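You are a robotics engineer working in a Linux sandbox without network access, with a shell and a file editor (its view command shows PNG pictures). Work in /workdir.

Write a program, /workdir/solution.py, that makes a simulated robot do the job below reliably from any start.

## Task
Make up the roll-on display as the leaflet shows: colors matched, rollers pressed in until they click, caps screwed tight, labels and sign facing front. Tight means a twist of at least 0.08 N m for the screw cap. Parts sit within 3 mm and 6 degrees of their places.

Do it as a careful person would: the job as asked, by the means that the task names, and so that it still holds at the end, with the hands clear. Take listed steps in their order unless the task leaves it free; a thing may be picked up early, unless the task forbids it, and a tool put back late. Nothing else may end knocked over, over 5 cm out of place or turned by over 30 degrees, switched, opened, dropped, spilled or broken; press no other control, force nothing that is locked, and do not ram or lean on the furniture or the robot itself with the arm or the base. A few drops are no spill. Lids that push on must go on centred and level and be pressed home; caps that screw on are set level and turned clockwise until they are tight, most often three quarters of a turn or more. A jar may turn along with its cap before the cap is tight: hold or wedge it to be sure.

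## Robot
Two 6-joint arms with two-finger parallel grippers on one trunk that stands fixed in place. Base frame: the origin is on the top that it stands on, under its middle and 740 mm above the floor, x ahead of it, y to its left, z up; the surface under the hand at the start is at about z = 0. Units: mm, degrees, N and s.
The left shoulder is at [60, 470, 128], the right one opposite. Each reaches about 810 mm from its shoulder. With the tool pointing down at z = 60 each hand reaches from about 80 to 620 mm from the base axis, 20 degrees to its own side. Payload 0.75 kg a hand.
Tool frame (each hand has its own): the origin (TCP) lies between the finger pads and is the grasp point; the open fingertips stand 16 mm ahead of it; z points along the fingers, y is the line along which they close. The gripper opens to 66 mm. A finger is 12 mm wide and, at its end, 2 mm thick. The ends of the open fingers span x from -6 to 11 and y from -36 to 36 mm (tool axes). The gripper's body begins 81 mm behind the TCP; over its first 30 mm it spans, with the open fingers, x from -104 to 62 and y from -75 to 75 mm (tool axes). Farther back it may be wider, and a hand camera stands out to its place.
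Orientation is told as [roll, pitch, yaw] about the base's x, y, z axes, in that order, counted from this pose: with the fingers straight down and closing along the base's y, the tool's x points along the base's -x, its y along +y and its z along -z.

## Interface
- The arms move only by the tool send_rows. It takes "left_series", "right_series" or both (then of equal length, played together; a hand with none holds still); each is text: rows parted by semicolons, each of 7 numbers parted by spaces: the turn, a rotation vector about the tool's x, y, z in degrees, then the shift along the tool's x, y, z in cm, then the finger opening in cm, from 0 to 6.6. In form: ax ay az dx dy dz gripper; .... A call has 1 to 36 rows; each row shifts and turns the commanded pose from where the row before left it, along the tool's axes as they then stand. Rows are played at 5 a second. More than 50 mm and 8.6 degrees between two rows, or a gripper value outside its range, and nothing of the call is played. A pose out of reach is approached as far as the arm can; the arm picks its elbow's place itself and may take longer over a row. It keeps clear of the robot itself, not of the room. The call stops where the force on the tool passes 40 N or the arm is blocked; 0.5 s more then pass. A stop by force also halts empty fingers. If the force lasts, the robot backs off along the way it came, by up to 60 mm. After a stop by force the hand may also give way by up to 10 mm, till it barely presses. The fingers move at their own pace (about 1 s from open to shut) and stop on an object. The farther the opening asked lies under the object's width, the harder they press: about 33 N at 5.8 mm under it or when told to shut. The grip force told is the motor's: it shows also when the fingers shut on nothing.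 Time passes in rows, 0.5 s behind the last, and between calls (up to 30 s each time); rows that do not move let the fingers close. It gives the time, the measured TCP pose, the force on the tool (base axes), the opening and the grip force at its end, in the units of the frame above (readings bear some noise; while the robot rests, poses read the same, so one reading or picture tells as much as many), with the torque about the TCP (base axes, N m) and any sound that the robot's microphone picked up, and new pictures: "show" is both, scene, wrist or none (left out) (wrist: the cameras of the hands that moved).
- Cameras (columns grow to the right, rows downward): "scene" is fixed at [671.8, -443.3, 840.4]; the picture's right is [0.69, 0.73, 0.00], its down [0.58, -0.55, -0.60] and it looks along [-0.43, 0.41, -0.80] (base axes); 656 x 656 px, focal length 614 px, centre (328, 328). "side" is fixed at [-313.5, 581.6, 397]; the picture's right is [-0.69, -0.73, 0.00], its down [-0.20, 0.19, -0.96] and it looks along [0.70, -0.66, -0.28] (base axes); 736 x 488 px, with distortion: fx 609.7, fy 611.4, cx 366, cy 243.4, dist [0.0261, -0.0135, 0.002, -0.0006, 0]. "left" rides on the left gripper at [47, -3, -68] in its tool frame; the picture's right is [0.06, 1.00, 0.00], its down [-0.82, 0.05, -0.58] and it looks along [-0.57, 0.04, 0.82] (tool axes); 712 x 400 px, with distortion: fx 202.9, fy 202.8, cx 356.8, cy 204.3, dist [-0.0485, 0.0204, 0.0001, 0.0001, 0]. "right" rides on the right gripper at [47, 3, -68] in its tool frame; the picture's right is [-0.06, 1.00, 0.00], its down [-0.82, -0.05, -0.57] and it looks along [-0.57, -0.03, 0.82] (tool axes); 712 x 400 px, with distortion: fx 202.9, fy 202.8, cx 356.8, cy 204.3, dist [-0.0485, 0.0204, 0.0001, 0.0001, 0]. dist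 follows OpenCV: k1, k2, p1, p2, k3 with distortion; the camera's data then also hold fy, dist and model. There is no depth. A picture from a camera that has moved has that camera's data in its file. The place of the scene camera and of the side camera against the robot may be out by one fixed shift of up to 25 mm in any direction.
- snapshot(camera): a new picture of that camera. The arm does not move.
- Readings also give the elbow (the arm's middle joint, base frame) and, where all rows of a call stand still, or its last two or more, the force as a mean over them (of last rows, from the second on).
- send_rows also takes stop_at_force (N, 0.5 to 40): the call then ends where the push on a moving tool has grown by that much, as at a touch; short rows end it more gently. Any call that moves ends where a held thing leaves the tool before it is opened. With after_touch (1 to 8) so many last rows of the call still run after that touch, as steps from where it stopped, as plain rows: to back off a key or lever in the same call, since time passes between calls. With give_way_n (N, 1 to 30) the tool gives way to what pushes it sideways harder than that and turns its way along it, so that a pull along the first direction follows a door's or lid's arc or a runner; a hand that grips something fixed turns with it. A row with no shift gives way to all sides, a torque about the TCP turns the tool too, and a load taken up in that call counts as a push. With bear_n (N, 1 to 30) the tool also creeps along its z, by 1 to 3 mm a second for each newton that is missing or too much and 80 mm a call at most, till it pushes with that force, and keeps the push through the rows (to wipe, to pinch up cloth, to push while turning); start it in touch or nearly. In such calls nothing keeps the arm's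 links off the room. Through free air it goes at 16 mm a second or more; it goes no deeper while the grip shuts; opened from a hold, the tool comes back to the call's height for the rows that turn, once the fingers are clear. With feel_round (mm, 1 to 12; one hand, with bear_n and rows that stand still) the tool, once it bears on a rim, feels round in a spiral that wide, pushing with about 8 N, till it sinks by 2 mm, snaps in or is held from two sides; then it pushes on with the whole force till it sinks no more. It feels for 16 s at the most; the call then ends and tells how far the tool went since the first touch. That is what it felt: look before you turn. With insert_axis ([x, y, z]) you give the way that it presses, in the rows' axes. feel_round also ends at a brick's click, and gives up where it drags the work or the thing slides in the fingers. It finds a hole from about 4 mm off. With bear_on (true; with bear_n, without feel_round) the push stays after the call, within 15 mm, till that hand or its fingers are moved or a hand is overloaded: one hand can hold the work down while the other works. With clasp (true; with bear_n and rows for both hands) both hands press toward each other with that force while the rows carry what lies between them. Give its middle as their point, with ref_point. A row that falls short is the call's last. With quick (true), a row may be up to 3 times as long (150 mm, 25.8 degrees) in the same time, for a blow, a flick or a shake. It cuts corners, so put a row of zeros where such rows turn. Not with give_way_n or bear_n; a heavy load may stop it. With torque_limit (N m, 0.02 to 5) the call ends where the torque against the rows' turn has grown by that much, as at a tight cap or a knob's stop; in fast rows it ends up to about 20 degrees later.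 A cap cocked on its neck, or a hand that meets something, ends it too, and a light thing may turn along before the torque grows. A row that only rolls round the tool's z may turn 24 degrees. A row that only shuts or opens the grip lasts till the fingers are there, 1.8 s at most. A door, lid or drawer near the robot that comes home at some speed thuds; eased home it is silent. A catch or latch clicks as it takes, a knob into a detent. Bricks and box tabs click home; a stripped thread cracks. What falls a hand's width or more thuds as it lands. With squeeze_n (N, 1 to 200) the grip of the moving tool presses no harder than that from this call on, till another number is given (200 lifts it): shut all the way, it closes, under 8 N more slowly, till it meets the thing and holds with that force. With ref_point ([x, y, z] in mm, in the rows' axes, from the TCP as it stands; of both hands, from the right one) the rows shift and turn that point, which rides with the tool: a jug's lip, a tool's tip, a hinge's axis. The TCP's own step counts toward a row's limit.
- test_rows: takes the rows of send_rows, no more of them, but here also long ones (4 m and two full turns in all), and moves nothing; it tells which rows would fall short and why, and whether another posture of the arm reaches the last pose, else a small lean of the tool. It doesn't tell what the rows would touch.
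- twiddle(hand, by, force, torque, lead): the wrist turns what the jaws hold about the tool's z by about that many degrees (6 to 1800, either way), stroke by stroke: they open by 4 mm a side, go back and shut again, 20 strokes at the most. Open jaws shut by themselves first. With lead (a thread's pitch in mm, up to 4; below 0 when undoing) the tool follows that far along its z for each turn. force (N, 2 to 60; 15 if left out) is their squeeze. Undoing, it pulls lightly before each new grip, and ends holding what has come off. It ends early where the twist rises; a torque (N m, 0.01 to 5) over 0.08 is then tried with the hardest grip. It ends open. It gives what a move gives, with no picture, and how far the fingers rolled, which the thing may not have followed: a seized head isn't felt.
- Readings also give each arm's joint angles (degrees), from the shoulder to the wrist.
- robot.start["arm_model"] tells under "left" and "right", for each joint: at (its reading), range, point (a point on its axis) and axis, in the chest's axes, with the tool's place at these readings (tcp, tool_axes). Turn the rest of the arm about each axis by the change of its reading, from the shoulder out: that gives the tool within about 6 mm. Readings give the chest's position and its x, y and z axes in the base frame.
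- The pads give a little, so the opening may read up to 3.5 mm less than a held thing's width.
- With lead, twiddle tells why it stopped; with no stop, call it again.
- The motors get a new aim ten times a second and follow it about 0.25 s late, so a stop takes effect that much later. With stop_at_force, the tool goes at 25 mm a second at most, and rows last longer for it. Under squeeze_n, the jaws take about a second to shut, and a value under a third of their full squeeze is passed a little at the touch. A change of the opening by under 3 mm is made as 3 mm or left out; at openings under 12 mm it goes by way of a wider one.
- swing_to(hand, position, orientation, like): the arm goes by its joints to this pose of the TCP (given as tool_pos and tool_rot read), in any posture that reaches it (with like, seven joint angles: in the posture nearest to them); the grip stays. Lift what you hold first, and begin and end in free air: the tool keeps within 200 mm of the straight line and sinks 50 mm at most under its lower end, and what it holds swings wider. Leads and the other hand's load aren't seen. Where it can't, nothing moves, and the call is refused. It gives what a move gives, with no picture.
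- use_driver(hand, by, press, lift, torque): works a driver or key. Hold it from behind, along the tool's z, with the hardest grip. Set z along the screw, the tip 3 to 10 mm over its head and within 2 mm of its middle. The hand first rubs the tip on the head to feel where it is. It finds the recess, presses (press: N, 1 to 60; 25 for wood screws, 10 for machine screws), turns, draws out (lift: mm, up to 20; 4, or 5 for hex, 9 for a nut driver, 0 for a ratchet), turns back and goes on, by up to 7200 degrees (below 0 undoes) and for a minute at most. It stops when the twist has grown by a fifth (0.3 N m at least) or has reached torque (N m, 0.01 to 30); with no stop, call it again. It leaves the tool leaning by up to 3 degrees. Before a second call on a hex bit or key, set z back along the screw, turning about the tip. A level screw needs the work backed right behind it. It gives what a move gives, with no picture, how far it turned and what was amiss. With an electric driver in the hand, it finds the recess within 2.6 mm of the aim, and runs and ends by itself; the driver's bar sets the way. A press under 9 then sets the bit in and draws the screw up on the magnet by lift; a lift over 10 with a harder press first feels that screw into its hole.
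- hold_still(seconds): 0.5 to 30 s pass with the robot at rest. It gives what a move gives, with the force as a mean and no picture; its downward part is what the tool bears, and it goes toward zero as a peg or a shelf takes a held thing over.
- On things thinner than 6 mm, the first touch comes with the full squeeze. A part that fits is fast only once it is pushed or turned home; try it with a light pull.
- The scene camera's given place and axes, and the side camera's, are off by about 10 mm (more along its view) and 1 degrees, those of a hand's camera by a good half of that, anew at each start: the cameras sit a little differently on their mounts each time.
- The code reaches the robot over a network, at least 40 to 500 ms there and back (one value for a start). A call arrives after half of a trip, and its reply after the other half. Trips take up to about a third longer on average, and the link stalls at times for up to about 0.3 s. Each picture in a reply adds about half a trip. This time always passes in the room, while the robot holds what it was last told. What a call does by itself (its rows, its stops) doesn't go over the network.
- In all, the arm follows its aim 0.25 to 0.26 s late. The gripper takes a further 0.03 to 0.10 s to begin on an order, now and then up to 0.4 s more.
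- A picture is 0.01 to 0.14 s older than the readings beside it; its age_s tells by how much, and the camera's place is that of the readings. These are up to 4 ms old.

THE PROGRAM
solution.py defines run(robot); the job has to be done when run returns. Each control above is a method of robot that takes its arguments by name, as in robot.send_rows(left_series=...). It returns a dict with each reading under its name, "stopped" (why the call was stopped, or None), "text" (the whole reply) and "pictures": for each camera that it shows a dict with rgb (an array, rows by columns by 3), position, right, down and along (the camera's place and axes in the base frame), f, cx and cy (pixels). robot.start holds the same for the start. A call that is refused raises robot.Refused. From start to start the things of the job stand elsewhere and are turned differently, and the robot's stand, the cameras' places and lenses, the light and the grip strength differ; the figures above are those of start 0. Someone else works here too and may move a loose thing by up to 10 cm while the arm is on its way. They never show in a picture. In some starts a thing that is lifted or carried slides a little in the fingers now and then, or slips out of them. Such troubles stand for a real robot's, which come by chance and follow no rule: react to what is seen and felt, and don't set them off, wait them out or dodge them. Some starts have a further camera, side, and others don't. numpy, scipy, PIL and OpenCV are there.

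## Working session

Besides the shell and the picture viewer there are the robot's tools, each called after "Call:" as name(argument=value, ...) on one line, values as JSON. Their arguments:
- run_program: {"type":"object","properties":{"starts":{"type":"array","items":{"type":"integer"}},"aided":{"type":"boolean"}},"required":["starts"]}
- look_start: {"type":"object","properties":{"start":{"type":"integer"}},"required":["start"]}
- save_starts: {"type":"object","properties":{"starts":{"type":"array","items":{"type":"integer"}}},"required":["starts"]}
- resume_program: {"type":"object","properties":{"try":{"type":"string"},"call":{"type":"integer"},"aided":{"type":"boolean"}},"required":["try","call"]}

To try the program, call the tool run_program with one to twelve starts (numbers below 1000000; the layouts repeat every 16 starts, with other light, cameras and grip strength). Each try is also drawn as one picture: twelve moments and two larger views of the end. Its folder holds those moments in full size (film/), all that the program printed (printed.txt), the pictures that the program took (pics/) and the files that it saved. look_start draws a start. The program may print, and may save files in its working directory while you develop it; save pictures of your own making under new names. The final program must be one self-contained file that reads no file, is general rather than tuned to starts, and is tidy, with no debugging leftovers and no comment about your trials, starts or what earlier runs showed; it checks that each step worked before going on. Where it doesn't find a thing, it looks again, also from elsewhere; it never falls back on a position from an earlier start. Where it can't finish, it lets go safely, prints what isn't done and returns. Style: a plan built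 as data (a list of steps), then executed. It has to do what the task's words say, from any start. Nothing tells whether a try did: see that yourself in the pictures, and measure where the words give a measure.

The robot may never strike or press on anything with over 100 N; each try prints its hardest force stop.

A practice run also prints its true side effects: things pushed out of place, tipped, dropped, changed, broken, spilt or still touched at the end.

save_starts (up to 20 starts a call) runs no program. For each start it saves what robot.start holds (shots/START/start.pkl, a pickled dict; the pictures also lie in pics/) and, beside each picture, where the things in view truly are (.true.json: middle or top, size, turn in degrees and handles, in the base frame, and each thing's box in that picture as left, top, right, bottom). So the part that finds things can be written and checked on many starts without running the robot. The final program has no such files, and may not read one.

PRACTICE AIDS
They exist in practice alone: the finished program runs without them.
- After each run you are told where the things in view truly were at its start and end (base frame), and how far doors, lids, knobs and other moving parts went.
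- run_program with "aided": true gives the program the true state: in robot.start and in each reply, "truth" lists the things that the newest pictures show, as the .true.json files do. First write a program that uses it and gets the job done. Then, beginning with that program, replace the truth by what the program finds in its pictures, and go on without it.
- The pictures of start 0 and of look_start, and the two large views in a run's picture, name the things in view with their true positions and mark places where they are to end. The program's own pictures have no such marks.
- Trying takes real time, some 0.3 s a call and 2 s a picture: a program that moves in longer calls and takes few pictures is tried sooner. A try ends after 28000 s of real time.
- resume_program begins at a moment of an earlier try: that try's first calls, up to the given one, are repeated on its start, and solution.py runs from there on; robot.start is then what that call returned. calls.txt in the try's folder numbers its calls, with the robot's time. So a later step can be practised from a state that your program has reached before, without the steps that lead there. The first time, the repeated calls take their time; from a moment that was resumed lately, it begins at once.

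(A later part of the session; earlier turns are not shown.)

```bash
cd /workdir && cat src/40_arm.py src/50_room.py src/60_scene.py
```

```text
# ---------------------------------------------------------------------------- arms

OPEN = 66.0
SAG = np.array([0, 1.1, .62, 2, 2.7, 0]) * DEG
FRICTION = np.array([.2, .52, .46, .16, .27, .22]) * DEG
LOAD_FRICTION = np.array([0, .48, 0, 0, 0, 0]) * DEG
STILL = np.array([.05, .07, .07, .15, .12, .2]) * DEG


class Arm:
    """One arm: its readings, its calibration, and moves that allow for sag and friction."""

    def __init__(self, robot, name):
        self.robot, self.name = robot, name
        self.side = 1 if name == 'left' else -1
        self.signs = np.array([-self.side, 1, 1, -self.side, 1, -self.side])
        self.shoulder = np.array([60, 470 * self.side, 128.0])
        self.offsets, self.trim = np.zeros(6), np.zeros(6)
        self.read(robot.start)
        along = unit(np.array([-.5736, .0344 * self.side, .8184]))
        down = unit(np.cross(along, [.06 * self.side, .998, 0]))
        self.nominal_mount = pose(np.stack([np.cross(down, along), down, along], 1),
                                  (47, -2.85 * self.side, -68.5))
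        self.mount = self.nominal_mount
        self.aim, self.grip = None, OPEN
        self.held = self.grasp = self.source = None

    def read(self, reply):
        """Take the readings over; the told tool pose refines the rounded joint angles."""
        self.reply, self.opening = reply, reply[self.name + '_opening']
        self.force = np.array(reply[self.name + '_force'])
        q = np.array(reply[self.name + '_joint angles'])[[0, 1, 3, 4, 5, 6]] * DEG * self.signs
        frames = link_frames(self.shoulder, q)
        told = Rotation.from_euler('xyz', reply[self.name + '_tool_rot'], degrees=True).as_matrix()
        error = np.r_[Rotation.from_matrix(told @ FINGERS_DOWN @ frames[6, :3, :3].T).as_rotvec(),
                      reply[self.name + '_tool_pos'] - frames[6, :3, 3]]
        weight = np.array([573] * 3 + [10] * 3)
        self.q = q + np.linalg.lstsq(np.vstack([jacobian(frames) * weight[:, None], 573 * np.eye(6)]),
                                     np.r_[error * weight, np.zeros(6)], rcond=None)[0]

    def frames(self, q):
        return link_frames(self.shoulder, q + self.offsets)

    def fk(self, q):
        return self.frames(q)[..., 6, :, :]

    def ik(self, T, near=None):
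        q = joint_angles(self.shoulder, T, None if near is None else near + self.offsets) - self.offsets
        return np.where(((q > JOINT_LOW) & (q < JOINT_HIGH)).all(-1, keepdims=True), q, np.nan)

    @property
    def tool(self):
        return self.fk(self.q)

    def look(self):
        self.read(self.robot.send_rows(**{self.name + '_series': f'0 0 0 0 0 0 {self.grip / 10:.3f}'},
                                       show='wrist'))
        return View(self, self.reply['pictures'][self.name])

    def lead(self, q, heading):
        """How far each joint's aim must lie beyond q for the joint to come to rest there."""
        frames = self.frames(q)
        joints = frames[:6, :3, 3]
        axes = jacobian(frames)[:3].T
        load = sum(share * dot(np.cross(frames[k, :3, 3] - joints, -Z), axes) * (np.arange(6) < k)
                   for k, share in ((2, .3), (4, .25), (5, .45))) / 300
        return -SAG * load + self.trim + heading * (FRICTION + LOAD_FRICTION * np.abs(load))

    def swing(self, aim):
        """Go to a joint aim by an absolute command, which makes the commanded pose known."""
        T = link_frames(self.shoulder, aim)[6]
        R = T[:3, :3] @ FINGERS_DOWN
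        yaw = np.arctan2(R[1, 0], R[0, 0])
        rest = rot(-Z * yaw) @ R
        angles = [np.arctan2(-rest[1, 2], rest[1, 1]), np.arctan2(-rest[2, 0], rest[0, 0]), yaw]
        self.read(self.robot.swing_to(hand=self.name, position=T[:3, 3].tolist(),
                                      orientation=np.degrees(angles).tolist(),
                                      like=np.insert(aim * self.signs / DEG, 2, 0).tolist()))
        self.aim = None if self.reply['stopped'] else aim

    def play(self, aims, pace=30.0, **options):
        """Send the commanded pose through joint aims, at most pace mm a row."""
        if self.aim is None:
            self.swing(self.q + self.lead(self.q, 0))
            if self.aim is None:
                raise Trouble(f'the {self.name} arm is blocked')
        path = [self.aim]
        for aim in aims:
            ends = link_frames(self.shoulder, np.linspace(path[-1], aim, 9))[:, 6]
            steps = log6(inv(ends[:-1]) @ ends[1:])
            count = 8 * max(norm(steps[:, 3:]).max() / pace, norm(steps[:, :3]).max() / (7.5 * DEG),
                            np.abs(aim - path[-1]).max() / (8 * 9 * DEG))
            path += list(np.linspace(path[-1], aim, int(count) + 2)[1:])
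        poses = link_frames(self.shoulder, np.array(path))[:, 6]
        rows = [' '.join(f'{v:.5f}' for v in (*step[:3] / DEG, *step[3:] / 10, self.grip / 10))
                for step in log6(inv(poses[:-1]) @ poses[1:])]
        self.aim = None
        for first in range(0, len(rows), 36):
            self.read(self.robot.send_rows(**{self.name + '_series': ';'.join(rows[first:first + 36])},
                                           **options))
            if self.reply['stopped']:
                raise Trouble(f'the {self.name} arm was stopped: {self.reply["stopped"]}')
        self.aim = path[-1]

    def follow(self, path, pace=30.0):
        """Move the joints through a path in free air."""
        aims, last = [], self.q
        for q in path:
            heading = np.sign(q - last) * (np.abs(q - last) > STILL)
            if np.abs(q - last).max() > 1.5 * DEG:
                aims.append(last + self.lead(last, .7 * heading))
            aims.append(q + self.lead(q, heading))
            last = q
        self.play(aims, pace)
        self.trim += .12 * np.clip(last - self.q, -.4 * DEG, .4 * DEG)

    def line(self, goal, spacing=25.0):
        """Joint path of a straight tool move from here to a pose."""
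        step, path = log6(inv(self.tool) @ goal), [self.q]
        count = int(max(norm(step[3:]) / spacing, norm(step[:3]) / (10 * DEG))) + 1
        for k in range(count):
            path.append(self.ik(self.tool @ exp6(step * (k + 1) / count), path[-1]))
            if np.isnan(path[-1]).any():
                raise Trouble(f'the {self.name} arm cannot reach along its line')
        return path[1:]

    def move(self, goal, pace=20.0):
        self.follow(self.line(goal), pace)

    def settle(self, goal, across=.8, along=2.0, point=(0, 0, 0), tries=8):
        """Correct the tool's pose until a point on it is right, level and in height."""
        for _ in range(tries):
            error = apply(goal, point) - apply(self.tool, point)
            turn = norm(log6(inv(self.tool) @ goal)[:3])
            if norm(error[:2]) < across and abs(error[2]) < along and turn < .8 * DEG:
                return
            self.move(goal)

    def fingers(self, opening, squeeze=200):
        self.grip = opening
        self.read(self.robot.send_rows(**{self.name + '_series': f'0 0 0 0 0 0 {opening / 10:.3f}'},
                                       squeeze_n=squeeze))


# ---------------------------------------------------------------------------- clearance

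def block(T, low, high, rounding=0.0):
    """An obstacle: a box in a frame, its upright edges rounded."""
    return T @ pose(place=np.add(low, high) / 2), np.subtract(high, low) / 2, rounding


def hand_balls(opening):
    """Balls (x, y, z, radius) that cover the hand; those of its body include a margin."""
    slices = ((15, -2, 8.5, 1.3, 1.3), (9, -4.3, 9.8, 3, 2.4), (2, -6.8, 11.2, 4.8, 3.5),
              (-8, -10.5, 13.3, 7.5, 5.2), (-21, -15, 16, 11, 7.5), (-36, -22, 27, 14, 11),
              (-52, -29, 36, 15, 14), (-70, -30, 37, 17, 16))
    fingers = [(x, s * (opening / 2 + y), z, r) for z, low, high, y, r in slices
               for x in np.linspace(low + r, high - r, 3) for s in (1, -1)]
    body = [(x, y, -96, 22) for x in (-30, -4, 21, 47) for y in (-60, -30, 0, 30, 60)]
    return np.array(fingers + body + [(47, 0, -73, 18), (-77, 0, -108, 35), (-50, 0, -125, 35),
                                      (0, 0, -140, 45), (0, 0, -200, 50)], float)


def clearance(balls, obstacles):
    """Least gap between the obstacles and each set of balls."""
    flat = balls.reshape(-1, 4)
    gaps = np.full(len(flat), 60.0)
    for T, half, rounding in obstacles:
        local = np.abs((flat[:, :3] - T[:3, 3]) @ T[:3, :3]) - half
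        near = np.flatnonzero((local[:, 0] < 110) & (local[:, 1] < 110) & (local[:, 2] < 110))
        level, upright = local[near, :2] + rounding, local[near, 2]
        level = norm(np.maximum(level, 0)) + np.minimum(level.max(1), 0) - rounding
        gap = np.hypot(np.maximum(level, 0), np.maximum(upright, 0)) + np.minimum(np.maximum(level, upright), 0)
        gaps[near] = np.minimum(gaps[near], gap - flat[near, 3])
    return gaps.reshape(balls.shape[:-1]).min(-1)


def carried(T, balls):
    places = apply(T, balls[:, :3])
    return np.concatenate([places, np.broadcast_to(balls[:, 3:], places.shape[:-1] + (1,))], -1)


def arm_clearance(arm, q, opening, obstacles, load=None):
    """Least gap of arm, hand and load (balls in the tool's frame) for each set of joint angles."""
    frames = arm.frames(q)
    hand = carried(frames[..., 6, :, :], hand_balls(opening) if load is None
                   else np.vstack([hand_balls(opening), load]))
    links = np.concatenate([
        carried(frames[..., 1, :, :], np.array([(0, 0, 200, 55), (0, 0, 300, 60.0)])),
        carried(frames[..., 2, :, :], np.array([(0, 0, z, 50.0) for z in (0, 80, 160, 240)]))], -2)
    base = [block(standing(*arm.shoulder[:2]), (-105, -105, -50), (105, 105, 22), 55),
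            block(standing(*arm.shoulder[:2]), (-68, -68, 0), (68, 68, 190), 40)]
    return np.minimum(clearance(hand, obstacles + base), clearance(links, obstacles))


def find_route(arm, goal, obstacles, risks=(), load=None, level=None):
    """Joint path to a goal: direct where that is clear, else the shortest by lifted waypoints.

    It also leaves out the risks where it can. level is a tool direction that is to stay upright.
    """
    def lifted(q, height):
        return arm.ik(shift(z=height) @ arm.fk(q), q)

    def between(height, out):
        middle = (arm.q + goal) / 2
        T = arm.fk(middle)
        if level is not None:
            up = T[:3, :3] @ level
            T[:3, :3] = rot(unit(np.cross(up, Z)) * angle_between(up, Z)) @ T[:3, :3]
        T[:3, 3] = (arm.shoulder + (T[:3, 3] - arm.shoulder) * out) * [1, 1, 0] + height * Z
        return arm.ik(T, middle)

    def clear(points, things, wanted, slope):
        path = np.vstack([np.linspace(a, b, int(np.abs(b - a).max() / (2.5 * DEG)) + 2)
                          for a, b in zip(points, points[1:])])
        tools = arm.fk(path)
        if level is not None and (tools[:, 2, :3] @ level).min() < np.cos(25 * DEG):
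            return False
        gaps = arm_clearance(arm, path, max(arm.grip, arm.opening), things, load)
        ramps = [gaps[k] - 1 + slope * norm(tools[:, :3, 3] - tools[k, :3, 3]) for k in (0, -1)]
        return (gaps >= np.minimum(wanted, np.minimum(*ramps))).all()

    starts, goals = ([[]] + [[lifted(q, h)] for h in (35, 80, 140)] for q in (arm.q, goal))
    middles = [[]] + [[between(height, out)] for height in (170, 240, 310) for out in (1, .8)]
    routes = [np.array([arm.q, *a, *b, *c, goal]) for a in starts for b in middles for c in goals]
    routes = sorted((r for r in routes if not np.isnan(r).any()),
                    key=lambda r: norm(np.diff(r, axis=0) * [2, 2, 2, .5, .7, .3]).sum())
    for risks, wanted, slope in ((list(risks), 18, .15), ([], 18, .15), ([], 9, .04)):
        for route in routes:
            if (not risks or clear(route, risks, 5, .1)) and clear(route, obstacles, wanted, slope):
                return list(route[1:])
    raise Trouble(f'no clear way for the {arm.name} arm')


# ---------------------------------------------------------------------------- the workplace

BOXES = {'bottle': (((-15, -15, 0), (15, 15, 64), 2), ((-10, -10, 64), (10, 10, 76), 10)),
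         'plug': (((-9.4, -9.4, 0), (9.4, 9.4, 27), 9.4),),
         'cap': (((-13.5, -13.5, 0), (13.5, 13.5, 34), 13.5),),
         'sign': ((*SIGN_BOX, 0),)}
SURVEY = ((410, 380, 12, 25), (280, 380, 0, 45), (140, 210, -10, 66), (150, 40, -10, 66),
          (280, 130, 0, 66), (410, 130, 12, 66))
SECOND_SURVEY = ((340, 470, 10, 66), (470, 260, 15, 66), (330, 230, 0, 66), (160, 300, -20, 66),
                 (70, 170, -20, 66), (250, 20, 0, 66), (400, 20, 20, 66))
RACK_VIEWS = ((0, 90, 150, 0, 0, 0), (-10, 80, 160, -70, 0, 0), (-70, 40, 170, 0, 30, 0),
              (-40, 90, 170, -60, 30, 0), (-120, 40, 140, -45, 50, 0), (-20, 150, 180, -20, 0, -25),
              (-20, 100, 170, 0, 0, 20), (-30, 130, 170, 170, -15, 0))


class Part:
    """A part of the display, and what is known about it."""

    def __init__(self, kind, color=None):
        self.kind, self.color = kind, color
        self.name = kind if color is None else f'{COLORS[color]} {kind}'
        self.pose, self.views, self.failed_at = None, [], []
        self.missed, self.seated = True, False

    @property
    def middle(self):
        return apply(self.pose, Z * BOXES[self.kind][-1][1][2] / 2)

    def blocks(self, T=None):
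        return [block(self.pose if T is None else T, *box) for box in BOXES[self.kind]]

    def balls(self):
        if self.kind == 'sign':
            return np.array([(0, y, z, 6.0) for y in np.linspace(-51, 51, 8) for z in np.linspace(4, 136, 9)])
        radius = SHAPES[self.kind].radius + 3 * (self.kind == 'bottle')
        heights = np.linspace(radius * .8, SHAPES[self.kind].height - radius * .8, 4)
        return np.array([(0, 0, z, radius) for z in heights])


class Workplace:
    """The arms and everything on the table: finds things, and moves the arms clear of them."""

    def __init__(self, robot):
        self.robot, self.arms = robot, [Arm(robot, name) for name in ('left', 'right')]
        self.rack = self.leaflet = self.holder = None
        self.parts = {(kind, color): Part(kind, color) for kind in SHAPES for color in range(6)}
        self.sign, self.calibrated = Part('sign'), False

    def everything(self):
        return [*self.parts.values(), self.sign]

    def lying_about(self):
        held = [arm.held for arm in self.arms]
        return [part for part in self.everything() if part.pose is not None and part not in held]

    def ground(self, points):
        x, y = np.moveaxis(apply(inv(self.rack), points)[..., :2], -1, 0)
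        pocket = (np.abs(x) < POCKET_HALF) & (np.abs(y[..., None] - POCKET_Y).min(-1) < POCKET_HALF)
        return np.select([pocket, (x > RACK_FRONT) & (x < RACK_BACK) & (np.abs(y) < RACK_HALF),
                          (np.abs(x - STRIP_X) < 20) & (np.abs(y) < 153)], [POCKET_FLOOR, RACK_TOP, STRIP_TOP], 0.0)

    def fixtures(self):
        origin = pose()
        things = [block(origin, (-500, -900, -100), (900, 900, 0)), block(origin, (-500, -900, 0), (900, -615, 900)),
                  block(origin, (-70, -55, 0), (55, 55, 900), 50)]
        margin = 0 if self.calibrated else 30
        if not self.calibrated:
            things.append(block(origin, (40, -560, 0), (620, 560, 90 if self.holder is not None else 160)))
        if self.leaflet is None:
            leaflet, half = standing(410 if self.rack is None else self.rack[0, 3] + 100, -60), 330
        else:
            leaflet, half = self.leaflet, LEAFLET_HALF + 12 + margin
        things.append(block(leaflet @ spin(Y, LEAFLET_LEAN), (-5 - margin, -half, -20), (120, half, LEAFLET_LENGTH + 5)))
        if self.holder is not None:
            things.append(block(self.holder, *HOLDER_BOX))
            if not self.calibrated:
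                things.append(block(self.holder, (-35, -85, 0), (35, 85, 160)))
        if self.calibrated:
            ends = np.r_[RACK_HALF, np.c_[POCKET_Y + POCKET_HALF, POCKET_Y - POCKET_HALF].ravel(), -RACK_HALF]
            boxes = [((-20, low, 0), (20, high, RACK_TOP)) for high, low in ends.reshape(-1, 2)] + [
                ((RACK_FRONT, -RACK_HALF, 0), (-POCKET_HALF, RACK_HALF, RACK_TOP)),
                ((POCKET_HALF, -RACK_HALF, 0), (RACK_BACK, RACK_HALF, RACK_TOP)),
                ((-14, -RACK_HALF - 22, 0), (14, RACK_HALF + 22, POCKET_FLOOR - 2)),
                ((STRIP_X - 21, -155, 0), (STRIP_X + 21, 155, STRIP_TOP))]
            things += [block(self.rack, *box) for box in boxes]
        return things

    def obstacles(self, arm=None, without=()):
        """Fixtures and parts, and with an arm given also the other arm."""
        things = self.fixtures() + [b for part in self.lying_about() if part not in without for b in part.blocks()]
        for other in self.arms:
            if arm not in (None, other):
                frames = other.frames(other.q)
                things += [block(frames[1], (-50, -55, 0), (70, 55, 340)), block(frames[2], (-50, -50, -50), (50, 50, 320)),
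                           block(frames[6], (-110, -80, -240), (70, 80, -60)), block(frames[6], (-30, -60, -60), (35, 60, 20))]
                if other.held:
                    things += other.held.blocks(frames[6] @ other.grasp)
        return things

    def risks(self):
        """Where a loose thing would be in the way if someone had moved it unseen."""
        loose = [part for part in self.lying_about() if not part.seated]
        return [block(standing(*part.middle[:2]), (-125, -125, -200), (125, 125, 2 * part.middle[2] + 4), 125)
                for part in loose]

    # ------------------------------------------------------------------------ moving in free air

    def travel(self, arm, q):
        """Bring an arm, with what it holds, to joint angles by a clear way."""
        load = level = None
        if arm.held:
            load = carried(arm.grasp, arm.held.balls())
            upright = all((arm.fk(end) @ arm.grasp)[2, 2] > .95 for end in (arm.q, q))
            level = arm.grasp[:3, 2] if upright and arm.held.kind in ('bottle', 'sign') else None
        arm.follow(find_route(arm, q, self.obstacles(arm), () if arm.held else self.risks(), load, level),
                   22 if arm.held else 35)

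    def try_to_go(self, arm, T):
        """Go to a pose, or to one a little higher or nearer; tells whether that was possible."""
        inward = unit((arm.shoulder - T[:3, 3]) * [1, 1, 0])
        poses = pose(place=[inward * d + Z * h for h in (0, 30, 60) for d in (0, 20, 45, 80)]) @ T
        for q in arm.ik(poses):
            if not np.isnan(q).any() and arm_clearance(arm, q, OPEN, self.obstacles(arm)) > 5:
                try:
                    self.travel(arm, q)
                    return True
                except Trouble:
                    if arm.aim is None:
                        raise
        return False

    def park(self, arm):
        T = tool_pose((300, 450 * arm.side, 270))
        if norm(arm.tool[:3, 3] - T[:3, 3]) > 20:
            self.travel(arm, arm.ik(T))

    def make_room(self, arm):
        for other in self.arms:
            if other is not arm and not other.held:
                self.park(other)

    # ------------------------------------------------------------------------ looking

    def prepare(self, view):
        """Keep the rack's color patches from being taken for parts."""
        for color, y in enumerate(POCKET_Y):
            view.hide(apply(self.rack, [(PATCH_X + a, y + b, RACK_TOP) for a in (-9, 9) for b in (-24, 24)]), color)
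        return view

    def in_sight(self, eyes, point, things):
        rays = point + np.linspace(.02, .75, 50)[:, None] * (eyes[..., None, :] - point)
        return clearance(np.concatenate([rays, np.ones_like(rays[..., :1])], -1), things) > 0

    def look(self, arm):
        """Take a picture, and note which loose parts it misses at their places."""
        view = self.prepare(arm.look())
        for part in self.lying_about():
            if part.kind in SHAPES and not (part.seated or part.missed) and norm(part.middle - view.eye) < 300:
                score, pixels = overlap(view, part.kind, part.color, part.pose)
                around = part.middle + np.array([X, -X, Y, -Y, Z]) * 8
                if pixels > 80 and score < .03 and (view.classes_of(around) != HIDDEN).all():
                    things = self.obstacles(arm, [part]) + (arm.held.blocks(arm.tool @ arm.grasp) if arm.held else [])
                    part.missed = all(self.in_sight(view.eye, point, things) for point in around)
                    note('missed?', part.name, part.missed) #D
        return view

    def look_at(self, point, wish, without=(), arms=None, distances=(125, 165, 215)):
        """A picture of a point, from the direction that costs least by wish(directions to the eye)."""
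        azimuth, slant, distance = (grid.ravel() for grid in np.meshgrid(
            np.arange(0, 360, 20) * DEG, np.array([8, 25, 42, 58, 72]) * DEG, np.array(distances, float)))
        turns = spin(Z, azimuth) @ spin(Y, 12 * DEG - slant) @ pose(FINGERS_DOWN)
        towards = apply(spin(Z, azimuth) @ spin(Y, -slant), [Z])[:, 0]
        eyes, options = point + towards * distance[:, None], []
        free = self.in_sight(eyes, point, self.obstacles(without=without))
        for arm in arms or self.arms:
            tools = pose(place=eyes) @ turns @ pose(place=-arm.mount[:3, 3])
            q = arm.ik(tools)
            good = free & ~np.isnan(q).any(1)
            gaps = arm_clearance(arm, q[good], OPEN, self.obstacles(arm if arms else None))
            costs = (wish(towards[good]) + distance[good] / 120 + .4 * posture_cost(q[good]) + .12 * norm(q[good] - arm.q)
                     + np.maximum(125 - tools[good, 2, 3], 0) / 30 + np.where(gaps < 15, np.inf, 12 / np.maximum(gaps, 1)))
            options += [(cost, arm, joints) for cost, joints in zip(costs, q[good]) if np.isfinite(cost)]
        for _, arm, q in sorted(options, key=lambda option: option[0])[:8]:
            self.make_room(arm)
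            try:
                arm.grip = OPEN if arm_clearance(arm, arm.q, OPEN, self.obstacles(arm)) > 3 else arm.grip
                self.travel(arm, q)
                return self.look(arm)
            except Trouble:
                if arm.aim is None:
                    raise
        raise Trouble('there is no place to look from')

    def survey(self, arm, stations, look):
        self.make_room(arm)
        views = []
        for x, y, tilt, opening in stations:
            if self.try_to_go(arm, tool_pose((x, y * arm.side, 235), 0, tilt * DEG)):
                arm.grip = opening if not self.calibrated else OPEN
                arm.fingers(arm.grip)
                views.append(look(arm))
        return views

    # ------------------------------------------------------------------------ finding

    def find_fixtures(self, views):
        def free(points):
            off_rack = (np.abs(apply(inv(self.rack), points)[..., :2] - (10, 0)) > (55, 185)).any(-1)
            return off_rack & (points[..., 0] > 200) & (points[..., 0] < 600)

        for view in views:
            view.update()
            self.prepare(view)
        self.leaflet, self.holder = find_leaflet(views, self.rack), find_holder(views, free)

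    def set_up(self):
        """Calibrate both arms at the rack, and find the fixtures and the parts."""
        def sight(new):
            views.extend(new)
            for view in new:
                view.update()
                rough = spot_rack(view)
                exact = rough and camera_from_rack(view, rough[1], (8, 4, 2.5, 2))
                if exact:
                    sightings.append((view, *exact))
                    self.rack = rough[0] if self.rack is None else self.rack

        views, sightings, finger_views = [], [], []
        for stations in (SURVEY, SECOND_SURVEY):
            for arm in self.arms:
                new = self.survey(arm, stations, Arm.look)
                finger_views += new if stations is SURVEY else []
                fit_mount(arm, [view for view in finger_views if view.arm is arm])
                sight(new)
            if sightings:
                self.rack = calibrate(self.arms, self.rack, sightings, finger_views)
                self.find_fixtures(views)
                if self.holder is not None and self.leaflet is not None:
                    break
        if not sightings:
            raise Trouble('the rack is not to be seen')
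        for arm in self.arms[::-1]:
            self.make_room(arm)
            for x, y, z, *angles in RACK_VIEWS:
                yaw, tilt, roll = np.multiply(angles, (arm.side, 1, arm.side)) * DEG
                place = (self.rack[0, 3] + x, y * arm.side + min(self.rack[1, 3], 0) * (arm.side < 0) / 2, z)
                if self.try_to_go(arm, tool_pose(place, yaw, tilt, roll)):
                    sight([arm.look()])
        if min(sum(view.arm is arm for view, *_ in sightings) for arm in self.arms) < 4:
            raise Trouble('the rack was seen too seldom to calibrate the arms')
        self.rack = calibrate(self.arms, self.rack, sightings, finger_views)
        self.find_fixtures(views)
        self.calibrated = True
        note('cal', [sum(view.arm is arm for view, *_ in sightings) for arm in self.arms], self.rack[:2, 3], [a.offsets / DEG for a in self.arms]) #D
        if self.holder is not None:
            self.sign.pose, self.sign.missed = self.holder @ shift(z=SIGN_FOOT), False
        self.find_parts(views, list(self.parts.values()))
        self.find_missed()

    def may_lie(self, part, place):
        """Whether a place is on the table and not taken by a known thing of the part's color."""
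        known = [other.middle for other in self.lying_about()
                 if other is not part and other.color == part.color and not other.missed]
        at_leaflet = self.leaflet is not None and (apply(inv(self.leaflet), place)[0] > 0
                                                   and abs(apply(inv(self.leaflet), place)[1]) < LEAFLET_HALF)
        return (-60 < place[0] < 680 and abs(place[1]) < 610 and not at_leaflet
                and all(norm((place - other)[:2]) > 19 for other in known))

    def find_parts(self, views, wanted, least=.45):
        """Look for parts in views; those of one color can't share a place."""
        def apart(choice):
            places = [middle_of(part.kind, T)[:2] for part, (_, T) in zip(group, choice) if T is not None]
            return all(norm(a - b) > 19 for a, b in itertools.combinations(places, 2))

        for color in range(6):
            group = [part for part in wanted if part.color == color]
            options = [search_part(views, part.kind, color, self.ground, lambda place: self.may_lie(part, place))
                       + [(least, None)] for part in group]
            best = max(filter(apart, itertools.product(*options)), key=lambda choice: sum(c[0] for c in choice))
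            for part, (score, T) in zip(group, best):
                if T is not None:
                    part.pose, part.missed, part.views = T, False, best_views(views, part.kind, color, T, 6)
                note('find', part.name, round(score, 2), None if T is None else (part.middle, is_lying(T))) #D

    def find_missed(self):
        """Look for the parts whose places are unknown: near the last place, then everywhere."""
        def missed():
            return [part for part in self.parts.values() if part.missed]

        views = []
        for part in missed():
            if part.pose is not None and part.missed:
                for direction in (X, -X):
                    views.append(self.look_at(part.middle * [1, 1, 0] + Z * 35,
                                              lambda d: 3 * angle_between(d, Z + .3 * direction), [part], distances=(260, 310)))
                self.find_parts(views, missed(), .55)
        for stations, arm in itertools.product((SECOND_SURVEY, SURVEY), self.arms):
            if missed():
                views += self.survey(arm, stations, self.look)
                self.find_parts(views, missed(), .5)
        for part in missed():
            part.pose, part.missed = None, False


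def posture_cost(q):
    """Grows toward the joints' limits and toward a straight wrist."""
    room = np.minimum(q - JOINT_LOW, JOINT_HIGH - q) / DEG
    return ((np.maximum(1 - room / 12, 0) ** 2).sum(-1) + 3 * np.maximum(1 - np.abs(q[..., 4]) / (25 * DEG), 0) ** 2
            + .15 * np.abs(q[..., 3]) + .04 * q[..., 5] ** 2)
```

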